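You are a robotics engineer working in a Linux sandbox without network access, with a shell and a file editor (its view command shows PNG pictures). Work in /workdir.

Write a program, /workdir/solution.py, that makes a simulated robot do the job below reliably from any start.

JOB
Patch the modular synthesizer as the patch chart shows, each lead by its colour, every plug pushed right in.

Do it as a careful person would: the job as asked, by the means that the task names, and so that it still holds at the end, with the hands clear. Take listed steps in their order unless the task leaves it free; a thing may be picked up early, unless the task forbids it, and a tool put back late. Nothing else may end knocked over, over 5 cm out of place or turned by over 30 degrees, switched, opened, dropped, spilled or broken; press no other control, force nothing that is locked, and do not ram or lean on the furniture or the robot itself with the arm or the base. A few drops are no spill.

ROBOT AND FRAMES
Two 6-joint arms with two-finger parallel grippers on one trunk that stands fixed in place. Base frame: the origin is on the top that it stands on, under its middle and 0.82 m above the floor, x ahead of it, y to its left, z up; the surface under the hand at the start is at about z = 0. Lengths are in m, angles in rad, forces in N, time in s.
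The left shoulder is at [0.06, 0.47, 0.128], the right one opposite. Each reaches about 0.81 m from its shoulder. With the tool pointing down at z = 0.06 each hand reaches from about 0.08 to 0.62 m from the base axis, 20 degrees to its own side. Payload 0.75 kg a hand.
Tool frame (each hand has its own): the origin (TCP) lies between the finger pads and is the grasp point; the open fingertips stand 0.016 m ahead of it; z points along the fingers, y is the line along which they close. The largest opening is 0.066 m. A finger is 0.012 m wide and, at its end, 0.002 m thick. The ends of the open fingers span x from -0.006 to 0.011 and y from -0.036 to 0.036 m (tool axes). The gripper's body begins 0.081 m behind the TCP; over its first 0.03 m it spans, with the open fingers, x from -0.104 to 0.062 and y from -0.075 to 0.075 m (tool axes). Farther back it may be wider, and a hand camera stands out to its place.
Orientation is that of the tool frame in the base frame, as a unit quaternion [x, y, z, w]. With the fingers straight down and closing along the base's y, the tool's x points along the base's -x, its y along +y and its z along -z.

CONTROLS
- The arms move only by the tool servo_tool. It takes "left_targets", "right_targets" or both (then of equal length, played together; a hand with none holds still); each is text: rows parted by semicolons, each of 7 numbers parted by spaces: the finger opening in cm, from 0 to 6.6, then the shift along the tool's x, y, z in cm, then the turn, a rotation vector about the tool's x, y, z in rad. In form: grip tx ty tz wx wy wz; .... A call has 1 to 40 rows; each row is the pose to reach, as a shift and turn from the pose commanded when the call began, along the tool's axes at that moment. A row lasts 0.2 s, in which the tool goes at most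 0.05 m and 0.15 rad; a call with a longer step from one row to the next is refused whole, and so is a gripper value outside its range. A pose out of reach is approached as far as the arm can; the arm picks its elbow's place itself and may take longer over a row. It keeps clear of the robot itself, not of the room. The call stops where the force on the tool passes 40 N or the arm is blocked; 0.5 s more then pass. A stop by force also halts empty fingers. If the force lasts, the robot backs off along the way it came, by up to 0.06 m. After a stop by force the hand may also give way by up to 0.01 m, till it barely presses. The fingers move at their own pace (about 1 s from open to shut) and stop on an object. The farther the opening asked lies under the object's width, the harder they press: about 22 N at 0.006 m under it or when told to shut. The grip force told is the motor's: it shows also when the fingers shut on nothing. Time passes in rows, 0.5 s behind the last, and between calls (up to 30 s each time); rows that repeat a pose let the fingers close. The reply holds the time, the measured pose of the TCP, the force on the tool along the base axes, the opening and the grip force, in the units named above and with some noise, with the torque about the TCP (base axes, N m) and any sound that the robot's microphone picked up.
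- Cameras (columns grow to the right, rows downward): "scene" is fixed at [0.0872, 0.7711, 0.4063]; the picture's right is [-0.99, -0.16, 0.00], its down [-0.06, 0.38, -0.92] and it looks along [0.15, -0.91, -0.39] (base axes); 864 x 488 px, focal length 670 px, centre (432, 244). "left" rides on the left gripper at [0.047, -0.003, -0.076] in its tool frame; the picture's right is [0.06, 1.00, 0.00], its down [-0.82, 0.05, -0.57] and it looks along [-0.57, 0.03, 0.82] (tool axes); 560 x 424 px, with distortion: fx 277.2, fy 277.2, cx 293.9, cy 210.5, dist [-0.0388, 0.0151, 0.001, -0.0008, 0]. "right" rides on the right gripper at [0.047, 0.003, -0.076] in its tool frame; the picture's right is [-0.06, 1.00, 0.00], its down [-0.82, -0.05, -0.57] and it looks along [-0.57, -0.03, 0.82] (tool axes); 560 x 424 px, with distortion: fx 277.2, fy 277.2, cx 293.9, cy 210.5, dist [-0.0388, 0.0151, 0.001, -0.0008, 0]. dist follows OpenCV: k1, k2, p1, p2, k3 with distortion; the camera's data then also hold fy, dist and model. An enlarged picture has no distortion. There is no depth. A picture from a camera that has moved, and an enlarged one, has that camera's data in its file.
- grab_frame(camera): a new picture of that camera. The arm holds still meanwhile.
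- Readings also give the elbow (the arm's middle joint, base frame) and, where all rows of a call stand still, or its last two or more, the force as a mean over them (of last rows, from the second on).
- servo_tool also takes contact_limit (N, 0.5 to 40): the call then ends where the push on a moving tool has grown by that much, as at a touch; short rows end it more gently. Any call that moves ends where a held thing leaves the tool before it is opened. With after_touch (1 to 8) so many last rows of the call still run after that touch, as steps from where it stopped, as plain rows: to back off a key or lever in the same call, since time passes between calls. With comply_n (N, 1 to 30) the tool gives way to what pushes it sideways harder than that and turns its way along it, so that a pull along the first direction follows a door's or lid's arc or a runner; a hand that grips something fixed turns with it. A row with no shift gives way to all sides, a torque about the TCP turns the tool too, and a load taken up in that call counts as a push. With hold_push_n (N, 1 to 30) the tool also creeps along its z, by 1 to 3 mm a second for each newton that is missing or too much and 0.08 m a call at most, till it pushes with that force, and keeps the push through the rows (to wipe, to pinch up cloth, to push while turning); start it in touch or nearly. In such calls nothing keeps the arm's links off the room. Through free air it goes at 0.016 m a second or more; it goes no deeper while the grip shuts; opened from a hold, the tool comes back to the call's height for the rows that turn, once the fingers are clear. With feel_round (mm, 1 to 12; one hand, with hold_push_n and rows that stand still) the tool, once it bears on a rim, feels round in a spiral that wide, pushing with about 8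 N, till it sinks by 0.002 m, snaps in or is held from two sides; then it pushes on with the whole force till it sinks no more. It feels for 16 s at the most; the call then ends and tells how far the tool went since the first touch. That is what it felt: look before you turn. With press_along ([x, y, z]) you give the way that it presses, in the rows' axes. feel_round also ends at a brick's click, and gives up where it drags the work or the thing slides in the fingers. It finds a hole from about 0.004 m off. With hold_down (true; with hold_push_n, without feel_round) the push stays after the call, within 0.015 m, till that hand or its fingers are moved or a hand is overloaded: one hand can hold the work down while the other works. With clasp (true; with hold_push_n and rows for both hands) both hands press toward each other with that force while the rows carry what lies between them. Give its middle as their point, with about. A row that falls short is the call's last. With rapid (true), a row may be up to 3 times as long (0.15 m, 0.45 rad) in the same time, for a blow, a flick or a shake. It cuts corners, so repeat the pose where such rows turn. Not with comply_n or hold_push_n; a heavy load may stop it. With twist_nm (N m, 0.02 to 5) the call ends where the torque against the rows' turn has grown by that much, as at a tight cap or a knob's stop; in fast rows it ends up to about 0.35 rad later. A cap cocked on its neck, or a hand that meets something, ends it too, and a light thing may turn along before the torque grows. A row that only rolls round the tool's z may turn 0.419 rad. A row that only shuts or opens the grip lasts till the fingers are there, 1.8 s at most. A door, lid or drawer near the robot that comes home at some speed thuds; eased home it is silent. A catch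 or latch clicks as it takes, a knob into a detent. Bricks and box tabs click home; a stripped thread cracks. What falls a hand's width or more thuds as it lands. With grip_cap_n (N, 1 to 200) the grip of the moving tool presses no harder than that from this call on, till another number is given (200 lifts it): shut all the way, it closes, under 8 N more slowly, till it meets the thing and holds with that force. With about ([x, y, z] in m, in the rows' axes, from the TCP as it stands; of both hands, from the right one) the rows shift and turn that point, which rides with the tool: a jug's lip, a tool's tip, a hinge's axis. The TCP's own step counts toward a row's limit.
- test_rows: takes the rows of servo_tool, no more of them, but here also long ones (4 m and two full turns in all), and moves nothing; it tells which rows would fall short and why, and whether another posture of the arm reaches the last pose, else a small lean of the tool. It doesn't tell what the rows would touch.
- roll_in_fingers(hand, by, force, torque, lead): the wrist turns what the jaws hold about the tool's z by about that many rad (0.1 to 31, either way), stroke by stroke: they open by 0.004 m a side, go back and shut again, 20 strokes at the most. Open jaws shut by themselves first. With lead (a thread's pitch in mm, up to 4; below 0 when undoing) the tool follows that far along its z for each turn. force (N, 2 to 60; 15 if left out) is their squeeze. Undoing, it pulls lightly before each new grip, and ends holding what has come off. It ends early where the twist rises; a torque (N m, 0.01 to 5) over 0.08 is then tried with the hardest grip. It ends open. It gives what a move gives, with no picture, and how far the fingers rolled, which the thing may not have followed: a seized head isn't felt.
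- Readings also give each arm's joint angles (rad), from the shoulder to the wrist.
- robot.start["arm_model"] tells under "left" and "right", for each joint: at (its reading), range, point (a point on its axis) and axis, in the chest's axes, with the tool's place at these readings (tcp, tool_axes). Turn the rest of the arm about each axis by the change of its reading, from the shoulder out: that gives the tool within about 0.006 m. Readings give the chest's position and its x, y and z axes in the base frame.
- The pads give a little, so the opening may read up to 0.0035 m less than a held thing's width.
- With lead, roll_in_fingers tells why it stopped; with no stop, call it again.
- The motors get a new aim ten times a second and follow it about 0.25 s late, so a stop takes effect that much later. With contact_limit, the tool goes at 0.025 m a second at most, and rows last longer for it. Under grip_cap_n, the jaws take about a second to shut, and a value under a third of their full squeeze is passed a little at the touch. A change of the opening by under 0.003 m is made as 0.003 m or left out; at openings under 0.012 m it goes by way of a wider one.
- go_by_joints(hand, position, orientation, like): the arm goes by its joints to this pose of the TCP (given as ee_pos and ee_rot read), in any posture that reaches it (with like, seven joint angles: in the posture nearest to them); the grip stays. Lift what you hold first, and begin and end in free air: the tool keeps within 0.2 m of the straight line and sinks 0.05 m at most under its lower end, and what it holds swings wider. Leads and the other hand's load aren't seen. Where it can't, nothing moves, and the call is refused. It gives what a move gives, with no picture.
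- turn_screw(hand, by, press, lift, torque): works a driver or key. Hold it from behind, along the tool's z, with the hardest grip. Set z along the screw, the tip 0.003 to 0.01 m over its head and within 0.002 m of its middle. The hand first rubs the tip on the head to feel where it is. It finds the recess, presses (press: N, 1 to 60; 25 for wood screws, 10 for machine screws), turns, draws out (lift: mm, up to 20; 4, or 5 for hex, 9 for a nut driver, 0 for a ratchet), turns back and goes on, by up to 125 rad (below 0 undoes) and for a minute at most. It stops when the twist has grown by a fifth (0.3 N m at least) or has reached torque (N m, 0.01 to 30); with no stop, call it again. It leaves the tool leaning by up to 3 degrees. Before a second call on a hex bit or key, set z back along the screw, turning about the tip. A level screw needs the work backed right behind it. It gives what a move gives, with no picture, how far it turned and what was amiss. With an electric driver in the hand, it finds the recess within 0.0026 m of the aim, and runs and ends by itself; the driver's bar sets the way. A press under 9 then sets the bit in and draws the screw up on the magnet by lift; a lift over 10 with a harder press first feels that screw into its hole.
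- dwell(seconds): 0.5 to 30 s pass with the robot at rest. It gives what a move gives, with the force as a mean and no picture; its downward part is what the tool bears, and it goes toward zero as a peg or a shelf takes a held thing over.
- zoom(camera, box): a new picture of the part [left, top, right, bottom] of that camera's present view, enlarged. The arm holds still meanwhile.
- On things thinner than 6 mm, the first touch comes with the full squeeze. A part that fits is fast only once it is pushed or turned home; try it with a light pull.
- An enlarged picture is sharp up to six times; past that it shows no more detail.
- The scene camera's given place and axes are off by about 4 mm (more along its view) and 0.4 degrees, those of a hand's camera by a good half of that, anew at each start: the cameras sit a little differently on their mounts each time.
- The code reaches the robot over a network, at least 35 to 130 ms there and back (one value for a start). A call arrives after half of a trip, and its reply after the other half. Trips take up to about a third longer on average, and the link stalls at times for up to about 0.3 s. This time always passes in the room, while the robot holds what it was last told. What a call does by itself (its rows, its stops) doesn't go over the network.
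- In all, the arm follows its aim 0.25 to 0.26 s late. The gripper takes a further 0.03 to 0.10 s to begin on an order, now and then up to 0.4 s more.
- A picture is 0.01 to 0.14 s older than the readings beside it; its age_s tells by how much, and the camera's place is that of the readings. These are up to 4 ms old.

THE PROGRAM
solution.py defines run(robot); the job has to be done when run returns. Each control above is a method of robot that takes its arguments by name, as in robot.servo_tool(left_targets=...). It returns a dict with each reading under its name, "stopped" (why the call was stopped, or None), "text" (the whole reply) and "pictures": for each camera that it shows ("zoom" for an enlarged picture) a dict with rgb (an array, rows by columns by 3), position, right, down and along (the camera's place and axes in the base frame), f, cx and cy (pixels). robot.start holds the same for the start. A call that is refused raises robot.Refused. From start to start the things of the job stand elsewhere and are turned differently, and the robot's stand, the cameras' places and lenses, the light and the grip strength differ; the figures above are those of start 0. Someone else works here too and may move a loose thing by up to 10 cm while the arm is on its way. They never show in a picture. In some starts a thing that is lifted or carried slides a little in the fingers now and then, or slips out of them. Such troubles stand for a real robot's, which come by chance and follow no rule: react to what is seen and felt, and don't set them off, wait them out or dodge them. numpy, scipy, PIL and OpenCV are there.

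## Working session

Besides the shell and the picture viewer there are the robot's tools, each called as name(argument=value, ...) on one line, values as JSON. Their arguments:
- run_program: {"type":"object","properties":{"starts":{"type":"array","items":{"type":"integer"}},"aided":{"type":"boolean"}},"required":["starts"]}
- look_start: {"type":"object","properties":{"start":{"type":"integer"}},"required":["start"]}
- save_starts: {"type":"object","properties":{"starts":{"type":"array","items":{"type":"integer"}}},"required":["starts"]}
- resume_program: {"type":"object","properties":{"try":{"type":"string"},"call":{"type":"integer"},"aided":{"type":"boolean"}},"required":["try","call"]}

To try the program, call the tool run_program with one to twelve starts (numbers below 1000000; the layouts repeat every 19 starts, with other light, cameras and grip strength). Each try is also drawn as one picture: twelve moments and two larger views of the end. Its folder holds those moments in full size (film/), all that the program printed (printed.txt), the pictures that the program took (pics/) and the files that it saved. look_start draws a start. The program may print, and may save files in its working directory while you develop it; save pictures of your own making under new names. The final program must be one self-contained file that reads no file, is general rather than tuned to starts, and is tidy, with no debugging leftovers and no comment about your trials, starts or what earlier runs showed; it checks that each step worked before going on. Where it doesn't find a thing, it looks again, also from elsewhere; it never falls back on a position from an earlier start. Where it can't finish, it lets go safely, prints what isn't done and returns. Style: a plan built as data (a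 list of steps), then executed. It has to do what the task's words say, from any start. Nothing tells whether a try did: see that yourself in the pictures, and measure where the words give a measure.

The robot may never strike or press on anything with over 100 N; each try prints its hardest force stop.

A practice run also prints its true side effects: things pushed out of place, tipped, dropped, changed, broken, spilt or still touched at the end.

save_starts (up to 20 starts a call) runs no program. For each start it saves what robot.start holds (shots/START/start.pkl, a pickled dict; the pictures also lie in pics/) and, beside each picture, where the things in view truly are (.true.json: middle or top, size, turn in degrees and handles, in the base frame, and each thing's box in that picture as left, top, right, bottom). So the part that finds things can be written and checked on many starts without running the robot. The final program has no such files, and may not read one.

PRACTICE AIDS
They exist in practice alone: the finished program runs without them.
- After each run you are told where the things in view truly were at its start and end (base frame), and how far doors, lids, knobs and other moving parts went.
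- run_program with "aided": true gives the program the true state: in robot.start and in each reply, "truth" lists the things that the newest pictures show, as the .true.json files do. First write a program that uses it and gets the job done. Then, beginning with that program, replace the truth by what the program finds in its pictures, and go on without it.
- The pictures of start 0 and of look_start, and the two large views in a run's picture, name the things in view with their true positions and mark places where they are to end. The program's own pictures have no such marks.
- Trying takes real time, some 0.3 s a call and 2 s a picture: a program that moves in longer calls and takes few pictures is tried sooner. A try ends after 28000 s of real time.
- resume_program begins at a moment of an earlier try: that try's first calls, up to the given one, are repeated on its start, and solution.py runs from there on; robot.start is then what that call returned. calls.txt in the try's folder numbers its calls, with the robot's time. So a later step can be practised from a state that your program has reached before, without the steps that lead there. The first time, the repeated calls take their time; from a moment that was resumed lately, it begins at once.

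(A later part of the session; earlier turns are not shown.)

run_program(starts=[30,31,22,25])

```text
start 30: the program ran to its end; ended at 3533 s after 2008 calls; force stops 0; side effects: none; picture: runs/027_start30/film.png
truly, at the start (base frame, m): red patch lead middle [0.248, 0.131, 0.01]; red plug middle [0.226, 0.037, 0.013], turned 94.0 degrees; red plug middle [0.27, 0.037, 0.013], turned 55.0 degrees; yellow patch lead middle [0.247, -0.466, 0.01]; yellow plug middle [0.225, -0.372, 0.013], turned 106.0 degrees; yellow plug middle [0.27, -0.372, 0.013], turned 130.0 degrees; blue patch lead middle [0.34, 0.13, 0.01]; blue plug middle [0.318, 0.037, 0.013], turned 149.0 degrees; blue plug middle [0.362, 0.037, 0.013], turned 48.0 degrees; green patch lead middle [0.339, -0.466, 0.01]; green plug middle [0.317, -0.372, 0.013], turned 95.0 degrees; green plug middle [0.362, -0.372, 0.013], turned 102.0 degrees; purple patch lead middle [0.432, 0.13, 0.01]; purple plug middle [0.41, 0.037, 0.013], turned 97.0 degrees; purple plug middle [0.454, 0.037, 0.013], turned 139.0 degrees; orange patch lead middle [0.431, -0.466, 0.01]
truly, at the end (base frame, m): red patch lead middle [0.389, -0.062, 0.108]; red plug middle [0.339, -0.096, 0.064], turned 86.0 degrees; red plug middle [0.339, -0.048, 0.064], turned -123.0 degrees; yellow patch lead middle [0.313, -0.14, 0.115]; yellow plug middle [0.305, -0.048, 0.064], turned 11.0 degrees; yellow plug middle [0.338, -0.144, 0.064], turned -124.0 degrees; blue patch lead middle [0.348, -0.141, 0.125]; blue plug middle [0.271, -0.096, 0.064], turned 137.0 degrees; blue plug middle [0.338, -0.192, 0.064], turned -65.0 degrees; green patch lead middle [0.312, -0.203, 0.108]; green plug middle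 [0.305, -0.144, 0.064], turned 82.0 degrees; green plug middle [0.304, -0.288, 0.064], turned 55.0 degrees; purple patch lead middle [0.354, -0.212, 0.123]; purple plug middle [0.304, -0.24, 0.064], turned -22.0 degrees; purple plug middle [0.304, -0.192, 0.064], turned -70.0 degrees; orange patch lead middle [0.346, -0.233, 0.115]
yellow lead, jack (2, 0): the left hand has no plug in its fingers; trying again
yellow lead, jack (0, 1): the right hand was stopped: out of reach; trying again
yellow lead, jack (0, 1): the right hand was stopped: out of reach; trying again
yellow lead, jack (0, 1): the right hand was stopped: out of reach; trying again
yellow lead, jack (0, 1): the right hand was stopped: out of reach; trying again
yellow lead, jack (0, 1): the right hand was stopped: out of reach; trying again
yellow lead, jack (0, 1): the right hand was stopped: out of reach; trying again
yellow lead, jack (0, 1): the right hand was stopped: out of reach; trying again
yellow lead, jack (0, 1): the right hand was stopped: out of reach; trying again
yellow lead, jack (0, 1): the right hand was stopped: out of reach; trying again
plug_in did not work out: the yellow lead is not home in jack (0, 1)
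orange lead, jack (5, 0): the left hand doesn't get to the plug; trying again
undone []

start 31: the program ran to its end; ended at 3070 s after 1903 calls; force stops 0; side effects: none; picture: runs/027_start31/film.png
truly, at the start (base frame, m): red patch lead middle [0.181, 0.243, 0.01]; red plug middle [0.163, 0.148, 0.013], turned 135.0 degrees; red plug middle [0.207, 0.15, 0.013], turned 146.0 degrees; yellow patch lead middle [0.206, -0.354, 0.01]; yellow plug middle [0.18, -0.261, 0.013], turned 22.0 degrees; yellow plug middle [0.224, -0.259, 0.013], turned 34.0 degrees; blue patch lead middle [0.273, 0.247, 0.01]; blue plug middle [0.255, 0.152, 0.013], turned 157.0 degrees; blue plug middle [0.299, 0.154, 0.013], turned 138.0 degrees; green patch lead middle [0.298, -0.35, 0.01]; green plug middle [0.272, -0.257, 0.013], turned 22.0 degrees; green plug middle [0.316, -0.255, 0.013], turned 29.0 degrees; purple patch lead middle [0.365, 0.25, 0.01]; purple plug middle [0.347, 0.156, 0.013], turned 140.0 degrees; purple plug middle [0.391, 0.157, 0.013], turned 143.0 degrees; orange patch lead middle [0.39, -0.346, 0.01]
truly, at the end (base frame, m): red patch lead middle [0.326, 0.03, 0.095]; red plug middle [0.279, 0.068, 0.064], turned 60.0 degrees; red plug middle [0.281, 0.02, 0.064], turned -38.0 degrees; yellow patch lead middle [0.286, 0.008, 0.105]; yellow plug middle [0.245, 0.067, 0.064], turned 130.0 degrees; yellow plug middle [0.283, -0.028, 0.064], turned 112.0 degrees; blue patch lead middle [0.289, -0.001, 0.123]; blue plug middle [0.213, 0.017, 0.064], turned 158.0 degrees; blue plug middle [0.285, -0.076, 0.064], turned -148.0 degrees; green patch lead middle [0.281, -0.097, 0.115]; green plug middle [0.255, -0.173, 0.064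], turned -39.0 degrees; green plug middle [0.249, -0.029, 0.064], turned -170.0 degrees; purple patch lead middle [0.295, -0.081, 0.118]; purple plug middle [0.253, -0.125, 0.064], turned -158.0 degrees; purple plug middle [0.251, -0.077, 0.064], turned 164.0 degrees; orange patch lead middle [0.291, -0.123, 0.113]
yellow lead, jack (2, 0): the left hand doesn't get to the plug; trying again
blue lead, jack (1, 2): the blue plug is not seen to be home in jack (1, 2); trying again
blue lead, jack (3, 0): the left hand doesn't get to the plug; trying again
blue lead, jack (3, 0): the left hand doesn't get to the plug; trying again
blue lead, jack (3, 0): the left hand doesn't get to the plug; trying again
blue lead, jack (3, 0): the left hand doesn't get to the plug; trying again
blue lead, jack (3, 0): the left hand doesn't get to the plug; trying again
blue lead, jack (3, 0): the left hand doesn't get to the plug; trying again
purple lead, jack (4, 1): the purple plug is not seen to be home in jack (4, 1); trying again
undone []

start 22: the program ran to its end; ended at 2803 s after 1688 calls; force stops 0; side effects: none; picture: runs/027_start22/film.png
truly, at the start (base frame, m): red patch lead middle [0.226, 0.193, 0.01]; red plug middle [0.204, 0.099, 0.013], turned 96.0 degrees; red plug middle [0.248, 0.1, 0.013], turned 55.0 degrees; yellow patch lead middle [0.227, -0.403, 0.01]; yellow plug middle [0.249, -0.309, 0.013], turned 130.0 degrees; blue patch lead middle [0.318, 0.193, 0.01]; blue plug middle [0.296, 0.1, 0.013], turned 149.0 degrees; blue plug middle [0.34, 0.1, 0.013], turned 47.0 degrees; green patch lead middle [0.319, -0.403, 0.01]; green plug middle [0.297, -0.309, 0.013], turned 96.0 degrees; green plug middle [0.341, -0.309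, 0.013], turned 100.0 degrees; purple patch lead middle [0.41, 0.194, 0.01]; purple plug middle [0.388, 0.1, 0.013], turned 96.0 degrees; purple plug middle [0.432, 0.1, 0.013], turned 138.0 degrees; orange patch lead middle [0.411, -0.403, 0.01]; orange plug middle [0.389, -0.309, 0.013], turned 109.0 degrees
truly, at the end (base frame, m): red patch lead middle [0.312, 0.04, 0.099]; red plug middle [0.317, -0.033, 0.064], turned 153.0 degrees; red plug middle [0.317, 0.015, 0.064], turned -118.0 degrees; yellow patch lead middle [0.332, 0.001, 0.101]; yellow plug middle [0.283, 0.015, 0.064], turned -66.0 degrees; yellow plug middle [0.318, -0.081, 0.064], turned -4.0 degrees; blue patch lead middle [0.324, -0.07, 0.116]; blue plug middle [0.318, -0.129, 0.064], turned 131.0 degrees; blue plug middle [0.249, -0.033, 0.064], turned 179.0 degrees; green patch lead middle [0.315, -0.151, 0.114]; green plug middle [0.284, -0.081, 0.064], turned -14.0 degrees; green plug middle [0.284, -0.225, 0.064], turned 136.0 degrees; purple patch lead middle [0.316, -0.173, 0.08]; purple plug middle [0.284, -0.177, 0.064], turned 178.0 degrees; purple plug middle [0.284, -0.129, 0.064], turned 148.0 degrees; orange patch lead middle [0.318, -0.148, 0.111]
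yellow lead, jack (0, 1): the right hand was stopped: out of reach; trying again
yellow lead, jack (0, 1): the right hand was stopped: out of reach; trying again
yellow lead, jack (0, 1): the right hand was stopped: out of reach; trying again
purple lead, jack (3, 1): the right hand doesn't get to the plug; trying again
purple lead, jack (4, 1): the purple plug had to be pulled free; trying again
undone []

start 25: the program ran to its end; ended at 2615 s after 1604 calls; force stops 0; side effects: none; picture: runs/027_start25/film.png
truly, at the start (base frame, m): red patch lead middle [0.262, 0.237, 0.01]; red plug middle [0.238, 0.144, 0.013], turned 94.0 degrees; red plug middle [0.282, 0.143, 0.013], turned 53.0 degrees; yellow patch lead middle [0.254, -0.359, 0.01]; yellow plug middle [0.233, -0.265, 0.013], turned 110.0 degrees; yellow plug middle [0.277, -0.266, 0.013], turned 128.0 degrees; blue patch lead middle [0.354, 0.236, 0.01]; blue plug middle [0.33, 0.143, 0.013], turned 148.0 degrees; blue plug middle [0.374, 0.142, 0.013], turned 45.0 degrees; green patch lead middle [0.346, -0.36, 0.01]; green plug middle [0.325, -0.266, 0.013], turned 94.0 degrees; green plug middle [0.369, -0.267, 0.013], turned 97.0 degrees; purple patch lead middle [0.446, 0.235, 0.01]; purple plug middle [0.422, 0.142, 0.013], turned 95.0 degrees; purple plug middle [0.466, 0.141, 0.013], turned 137.0 degrees; orange patch lead middle [0.438, -0.362, 0.01]
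truly, at the end (base frame, m): red patch lead middle [0.414, 0.054, 0.087]; red plug middle [0.362, 0.029, 0.064], turned 158.0 degrees; red plug middle [0.352, 0.076, 0.064], turned -138.0 degrees; yellow patch lead middle [0.383, 0.046, 0.108]; yellow plug middle [0.319, 0.069, 0.064], turned 56.0 degrees; yellow plug middle [0.372, -0.018, 0.065], turned 78.0 degrees; blue patch lead middle [0.363, 0.004, 0.105]; blue plug middle [0.295, 0.015, 0.064], turned 160.0 degrees; blue plug middle [0.382, -0.065, 0.064], turned 72.0 degrees; green patch lead middle [0.349, -0.103, 0.134]; green plug middle [0.369, -0.166, 0.064], turned 79.0 degrees; green plug middle [0.339, -0.025, 0.064], turned -93.0 degrees; purple patch lead middle [0.393, -0.076, 0.091]; purple plug middle [0.359, -0.119, 0.064], turned -155.0 degrees; purple plug middle [0.349, -0.072, 0.064], turned 167.0 degrees; orange patch lead middle [0.38, -0.08, 0.117]
yellow lead, jack (2, 0): the right hand was stopped: out of reach; trying again
blue lead, jack (1, 2): the right hand doesn't get to the plug; trying again
blue lead, jack (3, 0): the right hand doesn't get to the plug; trying again
orange lead, jack (3, 2): the left hand doesn't get to the plug; trying again
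green lead, jack (5, 1): the green plug is not where it was seen; trying again
green lead, jack (5, 1): the right hand was stopped: out of reach; trying again
undone []
```

```bash
cd /workdir; for s in 30 31 22 25; do echo == $s; grep -E "place_panel" runs/027_start$s/log.txt | awk '{k=$0; sub(/^[^]]*\]/,"",k); if(k!=p) print; p=k}' | cut -c1-90; grep -E "misses" runs/027_start$s/log.txt | cut -c1-420; done
```

```text
== 30
[166 260s]  place_panel (True,[ 319.6,-168.8, 0.8])
[1457 2528s]  place_panel (True,[ 318.3,-169.6, -2.4])
[115 190s]  misses right [[0.4,0.6,1.0],[0.2,0.7,1.7],[-0.9,-0.5,-3.1],[-0.3,1.4,0.1],[-1.4,-1.1,-3.8]] lead [[-11.9,14.3],[2.4,8.2]]
[184 293s]  misses left [[0.0,1.6,-3.0],[0.0,0.9,-2.1],[0.1,1.3,0.5],[0.2,1.2,0.4],[0.1,0.5,0.6],[1.0,-1.1,1.1]] lead [[-2.2,19.9],[-1.1,5.7]]
[188 296s]  misses left [[1.0,-1.1,1.1],[0.2,-1.6,0.6],[0.2,-1.4,0.5],[0.3,-1.7,0.7]] lead [[-1.9,19.9],[-0.6,5.6]]
[229 354s]  misses left [[0.8,-0.3,-0.3],[0.8,0.8,-1.4],[0.9,0.7,-0.0],[0.2,0.5,1.5],[-1.1,-0.3,1.6]] lead [[-6.3,19.3],[1.2,6.7]]
[332 518s]  misses left [[-0.4,-1.3,0.0],[0.8,0.1,1.2],[0.9,-0.1,1.1],[0.7,-0.1,-3.2],[-1.9,-0.8,0.5]] lead [[-1.8,12.4],[-6.9,3.1]]
[336 521s]  misses left [[-1.9,-0.8,0.5],[-1.3,0.3,-1.7],[-1.6,0.1,-1.3],[-1.5,-1.1,0.5]] lead [[-1.5,12.4],[-8.3,2.9]]
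[355 545s]  misses right [[-0.5,0.0,1.4],[1.0,0.0,-0.5],[-1.9,0.4,0.1],[0.3,-0.8,-0.5],[1.2,0.2,1.1]] lead [[6.6,14.0],[-5.7,8.8]]
[359 549s]  misses right [[1.2,0.2,1.1],[-1.0,-0.2,-0.3],[0.8,0.8,0.7],[0.8,0.3,2.7]] lead [[6.8,13.7],[-2.6,7.6]]
[721 1277s]  misses left [[-0.3,-2.3,0.2],[-0.5,-1.0,-1.3],[-0.8,-2.1,-2.6],[0.8,0.6,-0.2],[0.4,1.0,-2.6],[0.4,-0.7,0.4],[-0.5,-0.1,0.2],[-1.1,-0.9,1.6]] lead [[-5.3,20.6],[-7.8,7.7]]
[842 1481s]  misses right [[-0.1,0.7,-1.8],[-0.2,-0.5,1.6],[-0.4,1.3,-4.0],[-1.5,-0.4,2.4],[-0.1,0.9,0.6],[1.1,1.8,-1.9]] lead [[-34.5,23.9],[-2.0,7.4]]
[845 1484s]  misses right [[1.1,1.8,-1.9],[0.2,-0.8,1.4],[0.5,-0.5,-0.5],[0.7,-0.8,-2.8]] lead [[-25.1,24.9],[-14.3,9.2]]
[849 1487s]  misses right [[0.7,-0.8,-2.8],[-0.4,-0.9,-0.8],[-0.3,1.2,0.4],[0.6,-1.7,-1.8]] lead [[-21.0,22.5],[-20.1,7.0]]
[945 1670s]  misses left [[2.4,0.5,2.7],[0.8,-1.3,-0.3],[0.3,1.8,1.6],[1.3,1.2,1.7],[1.7,-1.0,1.9],[-1.7,-1.6,1.9]] lead [[0.1,23.1],[-9.8,8.0]]
[949 1674s]  misses left [[-1.7,-1.6,1.9],[-1.6,-1.5,1.7],[-1.3,-1.6,1.6],[-1.3,-1.7,1.8]] lead [[2.1,23.6],[-7.8,8.0]]
[953 1678s]  misses left [[-1.3,-1.7,1.8],[-1.2,-1.5,1.7],[-1.2,-1.5,1.6],[-1.3,-1.6,1.8]] lead [[5.1,23.9],[-7.7,8.1]]
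[1216 2136s]  misses left [[-1.2,-0.2,-3.2],[-0.1,-1.8,-0.0],[1.1,-2.1,-3.9],[-2.0,-1.3,-8.5],[-0.1,0.2,3.6],[-1.3,-0.1,-8.8]] lead [[-18.2,16.2],[-10.3,7.7]]
[1220 2140s]  misses left [[-1.3,-0.1,-8.8],[-1.2,0.1,-8.4],[0.7,1.6,4.8],[0.3,-0.1,-4.9]] lead [[-7.9,17.9],[-14.0,9.0]]
[1224 2144s]  misses left [[0.3,-0.1,-4.9],[2.2,0.6,3.1],[2.1,0.4,4.1],[-0.4,-0.1,-5.2]] lead [[-11.6,18.6],[-3.3,11.2]]
[1348 2372s]  misses right [[-0.3,1.8,0.1],[-0.2,0.9,-0.1],[1.7,-1.6,1.1],[2.0,-0.8,0.3],[1.4,-0.5,-0.8],[1.8,-0.4,-0.3]] lead [[-11.1,9.2],[-1.4,4.5]]
[1352 2376s]  misses right [[1.8,-0.4,-0.3],[1.4,-1.3,-0.6],[1.6,-0.9,-2.0],[1.6,-0.8,-0.0]] lead [[-15.3,11.9],[1.4,4.0]]
[1371 2405s]  misses left [[0.7,-0.9,1.4],[-1.1,1.0,1.0],[0.4,-0.7,1.2],[-0.8,-0.2,-1.2],[-1.4,0.4,-1.1]] lead [[5.5,6.5],[-5.5,3.6]]
[1375 2409s]  misses left [[-1.4,0.4,-1.1],[-0.7,-0.4,1.9],[-0.4,-0.5,1.3],[0.0,-0.3,-4.1]] lead [[3.5,7.4],[1.6,4.1]]
[1379 2413s]  misses left [[0.0,-0.3,-4.1],[-0.7,0.7,-5.4],[0.7,-0.6,1.0],[-1.3,0.6,-0.9]] lead [[1.9,7.7],[-0.3,4.8]]
[1576 2804s]  misses left [[-0.5,0.2,-0.5],[-0.5,-0.1,-0.4],[-0.8,0.0,-4.4]] lead [[-9.8,22.2],[-6.5,6.1]]
[1580 2808s]  misses left [[-0.8,0.0,-4.4],[-0.8,0.2,2.4],[-0.8,0.8,3.5],[-1.0,0.1,-2.3]] lead [[0.8,18.5],[-21.2,7.5]]
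[1584 2812s]  misses left [[-1.0,0.1,-2.3],[-0.4,0.0,-3.6],[0.4,-0.1,-7.8],[1.1,1.3,2.0]] lead [[-3.6,20.9],[-21.5,10.3]]
[1665 2932s]  misses right [[-2.5,-1.8,-0.5],[0.4,-0.4,-0.3],[-0.4,1.2,-2.2],[-0.2,2.1,1.0],[-0.9,1.5,1.6],[-1.4,0.7,-0.9]] lead [[-11.8,13.2],[-5.9,6.7]]
[1669 2936s]  misses right [[-1.4,0.7,-0.9],[-1.3,0.2,-0.2],[0.3,0.9,0.8],[1.7,0.3,0.6]] lead [[-11.7,12.7],[-5.7,6.7]]
[1687 2960s]  misses left [[-1.1,1.1,-1.6],[0.1,-1.0,0.1],[1.6,-0.3,0.7],[0.0,0.6,-6.8],[-1.2,1.1,0.5],[0.1,-0.7,-7.6]] lead [[-4.3,18.3],[-12.6,4.7]]
[1713 2996s]  misses right [[-0.4,-2.1,-2.3],[0.7,-1.5,-1.5],[-1.2,0.3,1.2],[0.2,-0.2,0.9],[-0.6,1.2,-0.5],[0.4,1.5,0.0]] lead [[-10.2,15.3],[-7.1,7.9]]
[1868 3300s]  misses right [[0.6,-2.2,1.8],[0.4,-1.2,-0.7],[-0.0,0.6,0.4],[-0.9,1.2,0.2]] lead [[-3.8,14.5],[-4.1,6.5]]
[1872 3303s]  misses right [[-0.9,1.2,0.2],[-1.6,0.6,-1.6],[-0.8,1.0,0.0],[2.0,0.2,1.3]] lead [[-5.9,13.7],[-4.8,6.5]]
[1899 3344s]  misses left [[-2.5,0.9,2.1],[-1.8,-0.2,-0.5],[1.2,0.7,1.0],[0.6,0.2,-0.7],[-2.1,0.1,-2.3],[0.7,-0.1,1.8]] lead [[7.3,14.1],[-12.3,3.7]]
[1903 3348s]  misses left [[0.7,-0.1,1.8],[1.4,-0.8,2.6],[-0.0,-0.3,1.2],[-1.6,0.5,-0.2]] lead [[7.7,14.2],[-8.1,4.9]]
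== 31
[155 243s]  place_panel (True,[270.6,-54.4,35.2])
[126 197s]  misses left [[1.3,-0.3,-1.0],[0.7,0.5,-1.3],[-1.4,0.3,4.2],[-1.1,0.9,-1.0],[-1.3,0.3,-1.0]] lead [[2.8,13.7],[-4.6,7.3]]
[130 201s]  misses left [[-1.3,0.3,-1.0],[0.8,-0.1,-0.3],[0.3,-0.9,1.2],[0.6,-1.0,2.1]] lead [[2.3,13.7],[-1.2,7.6]]
[227 366s]  misses right [[-0.8,-1.2,2.4],[-0.4,0.3,-0.6],[-0.7,-1.7,-2.7],[0.2,0.1,-1.0],[0.6,1.3,0.0],[-0.6,-1.0,-1.6]] lead [[-1.6,12.5],[-0.2,6.2]]
[314 498s]  misses left [[2.0,-0.8,0.6],[1.6,0.1,4.1],[-0.0,1.2,0.1],[-2.2,0.3,-1.7],[-0.4,0.4,-1.5],[-0.8,-1.9,2.3]] lead [[-12.9,17.9],[4.0,9.5]]
[318 502s]  misses left [[-0.8,-1.9,2.3],[-0.1,-1.7,0.8],[-0.2,-0.5,-3.2],[0.3,-0.0,-3.6]] lead [[-22.5,20.6],[12.2,11.2]]
[322 506s]  misses left [[0.3,-0.0,-3.6],[0.1,-0.6,2.1],[-0.2,0.3,-1.7],[-0.6,0.3,-3.9]] lead [[-27.3,21.1],[20.0,9.4]]
[362 568s]  misses right [[0.8,-0.5,-2.1],[0.8,0.1,4.1],[0.4,0.2,-1.5],[-1.1,0.6,0.8],[0.2,0.3,0.9],[0.5,0.8,2.0]] lead [[9.0,11.3],[-6.2,6.7]]
[453 726s]  misses left [[-0.9,0.0,1.7],[-0.3,-0.9,-0.8],[-0.5,-0.2,-2.9],[0.2,-0.9,1.5],[-0.2,0.6,-0.9],[-1.4,1.4,-0.6]] lead [[-18.2,22.2],[4.1,6.2]]
[457 730s]  misses left [[-1.4,1.4,-0.6],[0.8,-1.1,0.2],[-1.7,0.2,2.5],[-0.4,0.4,5.9]] lead [[-16.8,20.3],[10.6,3.5]]
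[544 860s]  misses right [[-0.8,-0.8,-1.7],[-1.5,-0.1,-2.3],[0.8,2.1,-2.7],[0.1,1.4,-7.7],[-0.2,0.8,-8.3],[-1.2,0.2,-7.5]] lead [[-25.9,18.6],[6.5,8.1]]
[548 864s]  misses right [[-1.2,0.2,-7.5],[0.3,1.5,-3.1],[-1.9,0.7,-2.1],[-0.1,0.6,4.8]] lead [[-32.2,19.2],[13.6,8.4]]
[552 868s]  misses right [[-0.1,0.6,4.8],[-0.9,0.8,5.3],[-0.9,0.9,3.7],[-1.4,-0.2,1.3]] lead [[-27.7,21.0],[16.9,8.7]]
[634 997s]  misses right [[1.1,1.0,7.2],[-1.0,-1.0,-2.2],[0.7,0.5,-1.5],[-0.4,-0.1,-3.2],[-0.9,-0.1,-0.8],[-0.2,1.1,1.6]] lead [[-4.4,19.7],[-5.5,5.4]]
[680 1073s]  misses left [[1.7,-2.3,1.7],[-1.0,-0.1,-1.2],[0.8,1.3,2.8],[1.8,0.1,2.6],[2.2,-0.4,2.6],[1.9,-0.7,2.8]] lead [[8.6,14.7],[4.8,5.0]]
[684 1077s]  misses left [[1.9,-0.7,2.8],[1.7,-0.8,2.8],[1.7,-0.7,2.7],[1.8,-0.9,2.7]] lead [[14.8,15.1],[7.4,5.5]]
[688 1081s]  misses left [[1.8,-0.9,2.7],[1.8,-0.8,2.8],[1.9,-0.7,2.7],[1.9,-0.8,2.6]] lead [[21.3,15.6],[9.3,5.6]]
[721 1140s]  misses left [[-1.2,0.9,0.1],[2.4,-0.5,3.0],[2.4,-0.7,2.9],[2.3,-0.7,2.9],[2.4,-0.7,2.9]] lead [[5.3,16.3],[3.3,9.6]]
[725 1144s]  misses left [[2.4,-0.7,2.9],[2.2,-0.7,2.8],[2.4,-0.7,2.9],[2.3,-0.8,2.9]] lead [[11.1,16.7],[7.2,10.0]]
[729 1148s]  misses left [[2.3,-0.8,2.9],[2.4,-0.8,2.9],[2.2,-0.8,2.9],[2.1,-0.9,2.9]] lead [[17.9,17.1],[11.6,10.1]]
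[760 1206s]  misses left [[2.6,-2.1,1.9],[-0.2,0.2,-0.7],[1.9,-0.3,3.2],[2.0,-0.6,3.1],[2.1,-0.9,2.9],[1.9,-1.0,2.9]] lead [[9.3,14.5],[3.9,7.6]]
[764 1210s]  misses left [[1.9,-1.0,2.9],[2.0,-0.8,2.9],[1.8,-0.9,2.9],[1.9,-0.9,2.9]] lead [[15.1,14.9],[6.7,7.8]]
[768 1214s]  misses left [[1.9,-0.9,2.9],[2.0,-0.8,2.8],[1.9,-0.8,2.8],[1.9,-0.9,2.9]] lead [[21.3,15.3],[9.5,7.9]]
[799 1271s]  misses left [[-1.1,0.3,-0.3],[2.2,-0.7,2.9],[2.2,-1.0,2.9],[2.0,-0.9,2.9],[2.0,-0.9,2.9]] lead [[10.3,11.1],[2.9,11.2]]
[803 1275s]  misses left [[2.0,-0.9,2.9],[1.8,-0.8,2.8],[2.1,-0.8,2.7],[2.1,-1.0,2.8]] lead [[15.0,11.4],[7.4,11.2]]
[807 1279s]  misses left [[2.1,-1.0,2.8],[2.0,-0.8,2.7],[2.1,-0.8,2.6],[1.9,-1.0,2.8]] lead [[21.7,11.9],[10.4,11.2]]
[841 1349s]  misses left [[-1.5,1.3,-3.2],[-0.2,-1.1,4.7],[3.7,0.3,3.0],[4.1,-0.1,2.9],[3.8,-0.2,2.9],[3.6,-0.5,2.8]] lead [[6.3,16.3],[5.0,11.2]]
[845 1353s]  misses left [[3.6,-0.5,2.8],[3.5,-0.5,3.0],[3.1,-0.4,3.0],[2.5,-0.1,3.1]] lead [[16.3,17.1],[5.4,11.2]]
[849 1357s]  misses left [[2.5,-0.1,3.1],[2.4,-0.0,3.1],[2.6,0.1,3.0],[2.6,-0.0,3.1]] lead [[24.9,17.7],[8.1,11.2]]
[889 1434s]  misses left [[-4.4,0.4,-2.4],[-0.8,0.3,-1.9],[1.6,1.5,3.0],[2.2,0.7,2.7],[2.6,-0.2,3.1],[2.5,-0.4,3.0]] lead [[13.8,12.3],[4.4,6.1]]
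[893 1438s]  misses left [[2.5,-0.4,3.0],[2.6,-0.3,2.9],[2.5,-0.3,2.9],[2.4,-0.5,3.3]] lead [[21.3,12.9],[6.9,6.4]]
[897 1442s]  misses left [[2.4,-0.5,3.3],[2.5,-0.5,2.9],[2.5,-0.6,2.8],[2.2,-0.7,3.1]] lead [[27.4,13.3],[11.7,6.6]]
[927 1499s]  misses left [[0.4,-0.3,0.6],[1.3,0.2,1.9],[0.5,-0.8,2.0],[1.3,-0.2,1.8],[1.3,-1.7,2.0]] lead [[3.8,16.6],[6.1,5.7]]
[931 1503s]  misses left [[1.3,-1.7,2.0],[0.4,-1.2,2.0],[-0.0,-1.4,2.0],[-1.2,-1.6,1.8]] lead [[7.5,16.8],[6.4,5.8]]
[935 1507s]  misses left [[-1.2,-1.6,1.8],[0.8,-0.4,1.9],[0.8,-0.4,1.8],[0.9,-0.6,1.8]] lead [[11.4,17.0],[7.5,5.9]]
[951 1533s]  misses right [[-1.4,0.5,0.0],[1.1,0.7,-0.6],[0.4,0.6,-0.5],[0.0,-0.1,-3.3]] lead [[-7.2,20.3],[-5.1,4.8]]
[1124 1808s]  misses left [[1.2,-2.0,0.1],[-0.3,-1.0,-0.9],[-0.2,1.2,2.3],[0.6,0.3,2.2],[0.9,-0.5,2.2],[1.2,-0.7,2.2]] lead [[3.2,17.0],[7.0,7.0]]
[1128 1812s]  misses left [[1.2,-0.7,2.2],[1.3,-0.6,2.1],[1.3,-0.6,2.1],[1.2,-0.7,2.2]] lead [[9.2,17.4],[7.9,7.4]]
[1132 1816s]  misses left [[1.2,-0.7,2.2],[0.6,-0.7,2.2],[0.7,-0.6,2.2],[0.6,-0.7,2.2]] lead [[16.0,17.9],[9.1,7.5]]
[1149 1837s]  misses right [[0.0,-0.4,-1.2],[-0.7,0.9,-1.3],[1.4,0.9,-1.1],[0.4,1.2,0.6],[-1.5,-0.9,-3.1]] lead [[-2.5,18.9],[-15.5,9.6]]
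[1244 1965s]  misses right [[-1.4,1.9,2.1],[-0.8,-1.1,-1.3],[-1.7,-0.9,-2.3],[0.9,-0.1,-1.4],[0.2,0.7,-0.9],[-1.1,-0.0,-1.3]] lead [[2.1,12.8],[-6.6,5.0]]
[1326 2081s]  misses left [[-0.2,0.5,-0.9],[1.3,-1.1,-0.4],[0.4,-0.6,-5.0],[-1.0,-1.4,-4.3],[-0.2,-0.4,-3.3]] lead [[-25.1,19.8],[7.6,7.6]]
[1426 2267s]  misses right [[1.3,-1.4,-1.2],[0.1,0.5,1.2],[-0.4,0.9,0.5],[1.0,0.9,1.6],[-1.6,1.1,-0.3]] lead [[4.7,6.0],[1.6,6.6]]
[1430 2271s]  misses right [[-1.6,1.1,-0.3],[-1.3,2.0,-0.2],[-0.8,2.0,-0.2],[-1.4,0.3,-1.4]] lead [[2.9,6.9],[1.9,6.3]]
[1474 2334s]  misses right [[1.6,1.8,-1.8],[-0.1,0.4,-0.7],[-0.9,-0.1,0.6],[0.2,1.9,1.3],[1.1,0.9,0.1],[-0.4,-0.4,-1.5]] lead [[-16.1,17.8],[4.4,3.8]]
[1478 2337s]  misses right [[-0.4,-0.4,-1.5],[-0.5,-0.3,-1.3],[-0.6,0.1,-1.0],[-1.2,-0.4,-1.7]] lead [[-16.6,17.8],[3.1,4.4]]
[1482 2341s]  misses right [[-1.2,-0.4,-1.7],[-1.1,-0.5,-1.8],[1.0,-1.5,-0.6],[-0.5,-1.0,-2.0]] lead [[-16.1,17.8],[-1.8,4.7]]
[1569 2493s]  misses right [[0.5,3.7,2.5],[-0.6,1.7,1.0],[-0.4,-0.1,0.9],[1.0,-0.3,0.9],[1.3,-0.2,0.9],[1.3,-0.1,0.9]] lead [[16.1,7.8],[-0.5,6.6]]
[1573 2497s]  misses right [[1.3,-0.1,0.9],[1.3,0.0,0.9],[1.2,0.0,0.9],[1.1,-0.1,1.0]] lead [[18.3,7.9],[1.4,6.8]]
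[1591 2522s]  misses left [[0.4,0.8,-0.3],[0.5,0.8,0.0],[0.5,-1.6,1.6],[0.8,-0.9,-3.2],[-1.4,-0.6,-4.6]] lead [[-13.4,14.0],[4.4,6.9]]
[1706 2720s]  misses left [[1.7,-0.5,-0.3],[1.2,-1.6,-0.6],[0.9,1.2,4.1],[0.1,0.1,0.4],[-0.3,0.1,-2.4]] lead [[-21.7,18.9],[18.4,8.4]]
== 22
[174 273s]  place_panel (True,[ 303.1,-104.8, 6.3])
[119 188s]  misses right [[-0.7,-0.5,-1.1],[0.3,-0.3,-0.9],[-0.3,2.0,-1.2],[-1.8,0.8,-1.2],[-1.9,0.2,-2.3]] lead [[-12.0,17.1],[6.2,8.6]]
[565 965s]  misses left [[1.7,-2.4,2.7],[-1.5,-0.3,-0.9],[-1.3,2.1,1.7],[0.1,1.5,1.7],[1.4,-0.4,1.8],[1.1,-1.1,1.9]] lead [[4.5,17.4],[3.4,7.9]]
[569 969s]  misses left [[1.1,-1.1,1.9],[1.0,-1.1,1.7],[1.1,-1.0,1.7],[1.0,-1.0,1.7]] lead [[8.1,17.7],[4.0,7.9]]
[573 973s]  misses left [[1.0,-1.0,1.7],[1.0,-1.1,1.7],[1.0,-1.1,1.6],[1.0,-1.0,1.7]] lead [[10.1,17.8],[8.1,8.9]]
[691 1149s]  misses right [[-1.1,0.4,-0.7],[1.1,-0.7,-1.7],[0.1,-0.2,-3.5],[-0.2,0.6,-4.4],[-0.4,0.2,-2.0]] lead [[-27.4,19.0],[-8.4,6.0]]
[837 1370s]  misses right [[-0.8,-0.7,-1.8],[0.1,-0.5,-1.1],[-0.0,1.2,-0.8],[1.9,-0.5,-5.2],[0.3,-0.2,0.0],[0.4,-0.5,3.2]] lead [[-30.2,15.9],[-13.9,2.1]]
[841 1374s]  misses right [[0.4,-0.5,3.2],[0.9,-0.1,-2.1],[-0.2,-0.3,2.5],[0.1,0.3,2.1]] lead [[-27.7,16.8],[-13.2,2.1]]
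[845 1378s]  misses right [[0.1,0.3,2.1],[0.0,0.6,-2.6],[0.1,1.0,1.2],[-0.1,1.1,4.3]] lead [[-37.1,19.8],[2.5,5.4]]
[1132 1866s]  misses right [[0.6,0.9,-1.2],[1.3,-0.1,1.2],[1.5,-0.2,1.2],[1.4,-0.1,1.2],[0.6,-0.3,1.5]] lead [[-17.7,16.5],[-9.1,11.2]]
[1156 1898s]  misses left [[-2.9,-1.1,-3.0],[-0.1,-1.0,-1.3],[-0.2,0.8,1.9],[0.9,1.0,-0.6],[-0.7,-1.1,-1.8],[1.1,-1.0,7.6]] lead [[-11.2,23.6],[5.4,11.2]]
[1160 1902s]  misses left [[1.1,-1.0,7.6],[-0.0,-1.2,-6.3],[0.8,1.1,1.0],[0.8,-0.0,-7.0]] lead [[-12.4,25.3],[-3.7,11.2]]
[1276 2079s]  misses left [[1.3,-0.8,0.3],[-0.6,-0.1,0.9],[-0.0,-0.0,0.8],[-0.6,0.5,-1.6],[1.1,-0.2,-1.3]] lead [[-16.0,24.9],[3.0,9.4]]
[1280 2083s]  misses left [[1.1,-0.2,-1.3],[-0.9,-0.8,-2.9],[-1.4,-0.7,2.8],[-1.7,0.4,3.4]] lead [[-14.9,25.8],[3.2,9.4]]
[1284 2087s]  misses left [[-1.7,0.4,3.4],[0.6,-0.6,-2.2],[-0.5,0.3,-1.9],[1.5,-1.0,-0.2]] lead [[-19.6,26.0],[9.4,10.2]]
[1304 2115s]  misses right [[-0.1,0.9,0.8],[0.1,0.6,-1.1],[0.6,0.6,-1.5],[0.8,1.0,-1.2],[0.6,0.8,-1.7]] lead [[-15.5,14.1],[-7.1,4.4]]
[1308 2119s]  misses right [[0.6,0.8,-1.7],[-0.6,-1.0,-0.8],[0.2,0.9,-0.0],[-1.8,1.6,0.6]] lead [[-15.4,13.8],[-7.9,5.2]]
[1457 2391s]  misses left [[-0.1,1.3,-1.7],[0.3,-0.6,-2.8],[-0.9,-1.7,-2.9],[-0.6,-1.7,-2.7],[-1.2,-2.2,-7.2],[-2.1,-1.1,-1.6]] lead [[-18.4,15.8],[12.3,7.7]]
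[1461 2395s]  misses left [[-2.1,-1.1,-1.6],[-1.6,-1.2,-6.5],[0.4,0.7,-2.9],[0.8,0.8,1.6]] lead [[-17.9,15.7],[3.5,6.2]]
[1584 2622s]  misses left [[0.4,0.1,-2.4],[0.7,-1.7,0.4],[-1.2,0.5,0.2],[-2.3,-2.1,0.3],[0.1,-0.8,-3.9],[0.4,-0.5,-6.7]] lead [[-19.8,18.3],[10.2,7.9]]
== 25
[168 264s]  place_panel (True,[339.2,-61.5,-13.7])
[1278 2027s]  place_panel (True,[367.5,-43.8,208.6])
[115 184s]  misses right [[-1.6,0.7,-0.5],[-1.5,1.1,0.0],[1.1,-1.1,0.5],[0.7,-0.4,0.7],[0.5,0.7,-1.1],[-1.4,-1.8,-5.4]] lead [[-6.2,15.8],[-2.0,5.7]]
[119 188s]  misses right [[-1.4,-1.8,-5.4],[1.2,0.8,-0.6],[-0.1,1.0,0.9],[0.8,0.5,-1.4]] lead [[-9.5,16.4],[1.4,6.1]]
[227 358s]  misses left [[0.8,-0.3,2.0],[0.3,-0.8,-1.9],[1.5,-0.3,-0.2],[0.4,-1.0,-0.2],[-0.1,-1.6,-2.2],[-1.3,-0.2,-1.5]] lead [[-3.2,12.6],[-4.2,7.0]]
[336 538s]  misses left [[-2.5,0.6,-0.6],[-0.8,-1.0,0.0],[-2.0,-0.3,-1.9],[-0.9,-0.4,-4.0],[-2.0,0.3,-3.7],[-1.4,-1.2,1.2]] lead [[-10.4,17.3],[-5.7,5.4]]
[340 542s]  misses left [[-1.4,-1.2,1.2],[0.1,-0.8,1.4],[0.2,-0.8,1.5],[-0.0,0.2,-3.2]] lead [[-13.1,17.6],[-1.2,6.6]]
[542 887s]  misses right [[-0.9,-0.2,0.1],[-0.6,-1.7,-0.4],[-0.4,-0.7,-1.7],[-0.5,-0.6,-1.6],[1.6,0.5,-0.4]] lead [[-20.2,11.2],[-6.8,4.7]]
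[546 891s]  misses right [[1.6,0.5,-0.4],[1.0,0.4,-4.3],[-1.5,-0.7,-6.7],[-0.2,0.3,-3.3]] lead [[-30.4,17.4],[-5.5,5.8]]
[550 895s]  misses right [[-0.2,0.3,-3.3],[0.3,0.2,-3.2],[0.1,0.2,-3.1],[-0.4,-0.2,-5.4]] lead [[-37.7,18.2],[-3.1,6.0]]
[691 1120s]  misses right [[0.5,-1.3,4.1],[-0.8,-0.5,2.7],[-1.0,-0.8,-1.9],[0.1,1.9,2.6],[-0.2,0.8,-0.8],[-0.5,-1.4,-5.7]] lead [[-41.1,20.9],[16.2,4.1]]
[695 1125s]  misses right [[-0.5,-1.4,-5.7],[1.2,0.4,2.0],[-1.3,-1.0,4.5],[2.5,-2.7,-1.9]] lead [[-41.3,20.8],[23.4,5.0]]
[699 1129s]  misses right [[2.5,-2.7,-1.9],[1.4,0.0,-1.6],[0.4,-0.9,-2.4],[-0.5,-1.5,-2.7]] lead [[-40.8,20.8],[15.8,6.3]]
[852 1370s]  misses right [[-0.7,1.2,1.6],[0.3,0.5,-1.1],[1.0,-1.0,-0.1],[0.0,0.3,-1.7],[0.5,-0.2,3.7],[0.5,0.0,-5.9]] lead [[-23.2,18.1],[-7.8,7.4]]
[924 1480s]  misses left [[4.1,-1.5,1.5],[-0.4,-0.1,-3.5],[1.3,0.0,2.8],[1.6,-0.3,2.7],[1.6,-0.3,2.6],[1.5,-0.3,2.6]] lead [[-3.2,18.9],[-0.3,6.0]]
[928 1484s]  misses left [[1.5,-0.3,2.6],[0.6,-1.5,2.7],[0.4,-1.4,2.7],[0.5,-1.4,2.7]] lead [[2.4,19.4],[0.4,6.1]]
[932 1488s]  misses left [[0.5,-1.4,2.7],[0.5,-1.4,2.7],[0.5,-1.4,2.6],[0.6,-1.4,2.6]] lead [[7.0,19.6],[2.4,6.1]]
[1058 1680s]  misses left [[1.3,0.6,1.7],[1.9,1.3,-2.7],[-1.7,-2.1,-0.5],[-0.6,-1.0,-2.7],[0.6,1.1,-4.4],[-0.1,-0.3,-2.8]] lead [[-14.0,18.3],[-7.5,8.7]]
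[1062 1684s]  misses left [[-0.1,-0.3,-2.8],[0.4,0.8,-2.0],[0.4,-0.9,-0.1],[-0.1,-0.2,-3.3]] lead [[-17.4,18.6],[-5.1,9.0]]
[1066 1688s]  misses left [[-0.1,-0.2,-3.3],[-0.1,0.8,-0.5],[0.0,-1.2,3.7],[-0.1,0.0,1.8]] lead [[-15.9,19.1],[-3.8,9.0]]
[1151 1830s]  misses right [[1.0,0.2,-0.9],[1.4,-1.0,1.3],[1.3,-1.0,1.2],[1.3,-1.0,1.1],[1.4,-1.0,1.2]] lead [[-12.3,17.1],[4.5,4.5]]
[1155 1834s]  misses right [[1.4,-1.0,1.2],[1.4,-1.0,1.2],[1.2,-0.9,1.3]] lead [[-9.0,17.2],[5.9,4.5]]
[1173 1857s]  misses left [[-1.5,0.7,-0.3],[-0.9,-1.2,-0.9],[-0.3,-1.2,0.8],[-0.2,-0.8,-0.1],[0.1,-0.7,-1.1],[0.2,-0.5,-3.7]] lead [[-3.8,16.8],[-12.0,11.2]]
[1177 1861s]  misses left [[0.2,-0.5,-3.7],[1.3,0.0,-2.0],[1.3,-0.1,-1.0],[-1.4,-1.8,0.5]] lead [[-10.8,17.6],[-2.8,11.2]]
[1181 1865s]  misses left [[-1.4,-1.8,0.5],[-2.8,-0.8,-1.4],[0.5,-0.5,-1.3],[-0.6,0.1,-6.3]] lead [[-12.8,17.8],[-8.8,11.0]]
[1388 2237s]  misses left [[-1.8,0.4,-0.2],[1.1,0.1,-1.5],[-1.1,-1.7,-0.3],[0.5,-1.2,-0.4],[1.7,0.5,-3.4],[-1.9,-0.4,-3.2]] lead [[-8.7,13.9],[0.3,7.1]]
[1510 2445s]  misses left [[-1.2,-5.1,-10.1],[-0.4,-1.0,1.0],[-0.5,1.4,-4.7],[-1.2,-1.4,-0.7],[-0.1,1.2,3.0],[1.3,0.8,3.3]] lead [[-8.9,22.3],[-2.6,8.7]]
[1514 2449s]  misses left [[1.3,0.8,3.3],[1.7,0.1,-1.5],[-0.6,-0.1,3.2],[-0.9,-0.9,-4.5]] lead [[-11.1,21.2],[-3.9,7.5]]
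```

```bash
cd /workdir; grep -n -B9 -A6 -m2 "REPLY.*reach" runs/027_start30/log.txt | cut -c1-420; grep -h -B3 "REPLY.*reach" runs/027_start2[25]/log.txt | cut -c1-420
```

```text
115-[419 645s]  search yellow [71,72,73] [[215.0,-331.0,17.0],[-0.5,-0.7,-0.5],0.75)]
116-[419 645s]  trace yellow [71,72,73] 2 0.5 zmax 112.7 mid [ 313. -206.  55.]
117-[419 645s] STATE 3 call 419
118-[419 645s] plug_in yellow (0,1)
119-[419 645s] pick_up yellow (0,1)
120-[419 645s]  grasp left None {'left': (0.3),'right': (0.3)}
121-[419 645s]  grasp right ((1.6),'[11.5 0.  9.3][-75.  0.]',(0.024)) {'left': (0.3),'right': (0.3)}
122-[428 666s]  measure [75,74] ([ 215.3,-330.8, 15.8],[-0.43,-0.68,-0.59],'d',[ 0.7,0.4,-1.5],[0.98,0.97])
123-[428 666s]  grasp right ((2.2),'[-9.3 0. 14.9][-75.  0.]',(0.024)) {'left': (0.3),'right': (0.3)}
124:[433 672s] REPLY None ["right hand out of reach,approached as far as the arm can: row 3 (row 3: the arm would meet the robot's body; short by 0.005 m and 0.0 rad)"]
125-[434 672s] SAY yellow lead,jack (0,1): the right hand was stopped: out of reach; trying again
126-[434 672s] recover yellow (0,1)
127-[437 675s] survey
128-[450 703s]  place_panel (True,[ 319.6,-168.8, 0.8])
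129-[450 703s]  trace red [76,77,78] 2 -0.06 zmax 105.9 mid [348. -26.  1.]
130-[450 703s]  search yellow [76,77,78] []
--
135-[458 726s]  trace red [76,77,78,79,80] 2 0.05 zmax 137.0 mid [340. -97. 113.]
136-[458 726s]  search yellow [76,77,78,79,80] [[220.0,-347.0,33.0],[-0.5,-0.6,-0.6],0.84),[215.0,-331.0,18.0],[-0.4,-0.7,-0.5],0.77)]
137-[458 726s]  trace yellow [76,77,78,79,80] 2 0.1 zmax 111.4 mid [ 313. -205.  55.]
138-[458 726s] pick_up yellow (0,1)
139-[458 726s]  grasp left None {'left': (0.3),'right': (0.3)}
140-[458 726s]  grasp right ((0.5),'[10.9 0. 22.1][36. 0.]',(0.024)) {'left': (0.3),'right': (0.3)}
141-[467 750s]  search yellow [82,81] [[216.0,-331.0,20.0],[-0.4,-0.8,-0.5],1.0)]
142-[467 750s]  measure [82,81] ([ 215.5,-330.7, 16.2],[-0.43,-0.68,-0.59],'d',[ -3.9,16.4,-17.2],[0.97,0.98])
143-[467 750s]  grasp right ((2.5),'[11.5 0. 11.3][-75.  0.]',(0.024)) {'left': (0.3),'right': (0.3)}
144:[471 767s] REPLY None ["right hand out of reach,approached as far as the arm can: row 5 (row 5: the arm would meet the robot's body; short by 0.004 m and 0.0 rad)"]
145-[472 768s] SAY yellow lead,jack (0,1): the right hand was stopped: out of reach; trying again
146-[472 768s] recover yellow (0,1)
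147-[475 771s] survey
148-[486 793s]  place_panel (True,[ 319.6,-168.8, 0.8])
149-[486 793s]  trace red [83,84,85] 2 0.5 zmax 141.8 mid [356. -54. 120.]
150-[486 793s]  search yellow [83,84,85] [[215.0,-332.0,22.0],[-0.5,-0.7,-0.5],0.79)]
[348 537s]  grasp right ((2.4),'[11.5 0.  9.3][-75.  0.]',(0.024)) {'left': (0.2),'right': (1.0)}
[356 556s]  measure [70,69] ([ 237.6,-276.2, 19.5],[-0.38,-0.44,-0.82],'d',[ 3.8,2.5,-5.3],[0.97,0.9 ])
[356 556s]  grasp right ((3.7),'[11.5 0. 11.3][-75.  0.]',(0.024)) {'left': (0.2),'right': (1.0)}
[361 581s] REPLY None ["right hand out of reach,approached as far as the arm can: row 19 (row 19: the arm would meet the robot's body; short by 0.011 m and 0.0 rad)"]
--
[378 609s] pick_up yellow (0,1)
[378 609s]  grasp left None {'left': (0.2),'right': (0.9)}
[378 609s]  grasp right ((3.7),'[11.5 0. 11.3][-75.  0.]',(0.024)) {'left': (0.2),'right': (0.9)}
[387 641s] REPLY None ["right hand out of reach,approached as far as the arm can: row 4 (row 4: the arm would meet the robot's body; short by 0.009 m and 0.0 rad)"]
--
[407 677s] pick_up yellow (0,1)
[407 677s]  grasp left None {'left': (0.3),'right': (1.3)}
[407 677s]  grasp right ((3.0),'[11.5 0. 11.3][-75.  0.]',(0.024)) {'left': (0.3),'right': (1.3)}
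[417 715s] REPLY None ["right hand out of reach,approached as far as the arm can: row 12 (row 12: the arm would meet the robot's body; short by 0.003 m and 0.0 rad)"]
--
[340 542s]  misses left [[-1.4,-1.2,1.2],[0.1,-0.8,1.4],[0.2,-0.8,1.5],[-0.0,0.2,-3.2]] lead [[-13.1,17.6],[-1.2,6.6]]
[345 547s]  close_on ('left','[ 8.8 0. 23.3][25. 0.]','w',0.0086,'at',[ 226.9,-248.5,129. ],'z',[-0.15,-0.88,-0.45],'err',[2.,0.7,0.2])
[349 552s] set_plug left yellow (2,0)
[358 565s] REPLY None ["right hand out of reach,approached as far as the arm can: row 2 (row 2: the arm would meet the robot's body; short by 0.012 m and 0.0 rad)"]
--
[1320 2114s]  search green [227,228,229] [[251.0,-270.0,16.0],[0.3,0.9,-0.2],0.81)]
[1320 2114s]  grasp left None {'left': inf,'right': (0.9)}
[1320 2114s]  grasp right ((1.7),'[10.9 0. 22.1][36. 0.]',(0.024)) {'left': inf,'right': (0.9)}
[1327 2136s] REPLY None ["right hand out of reach,approached as far as the arm can: row 3 (row 3: the arm would meet the robot's body; short by 0.004 m and 0.0 rad)"]
```

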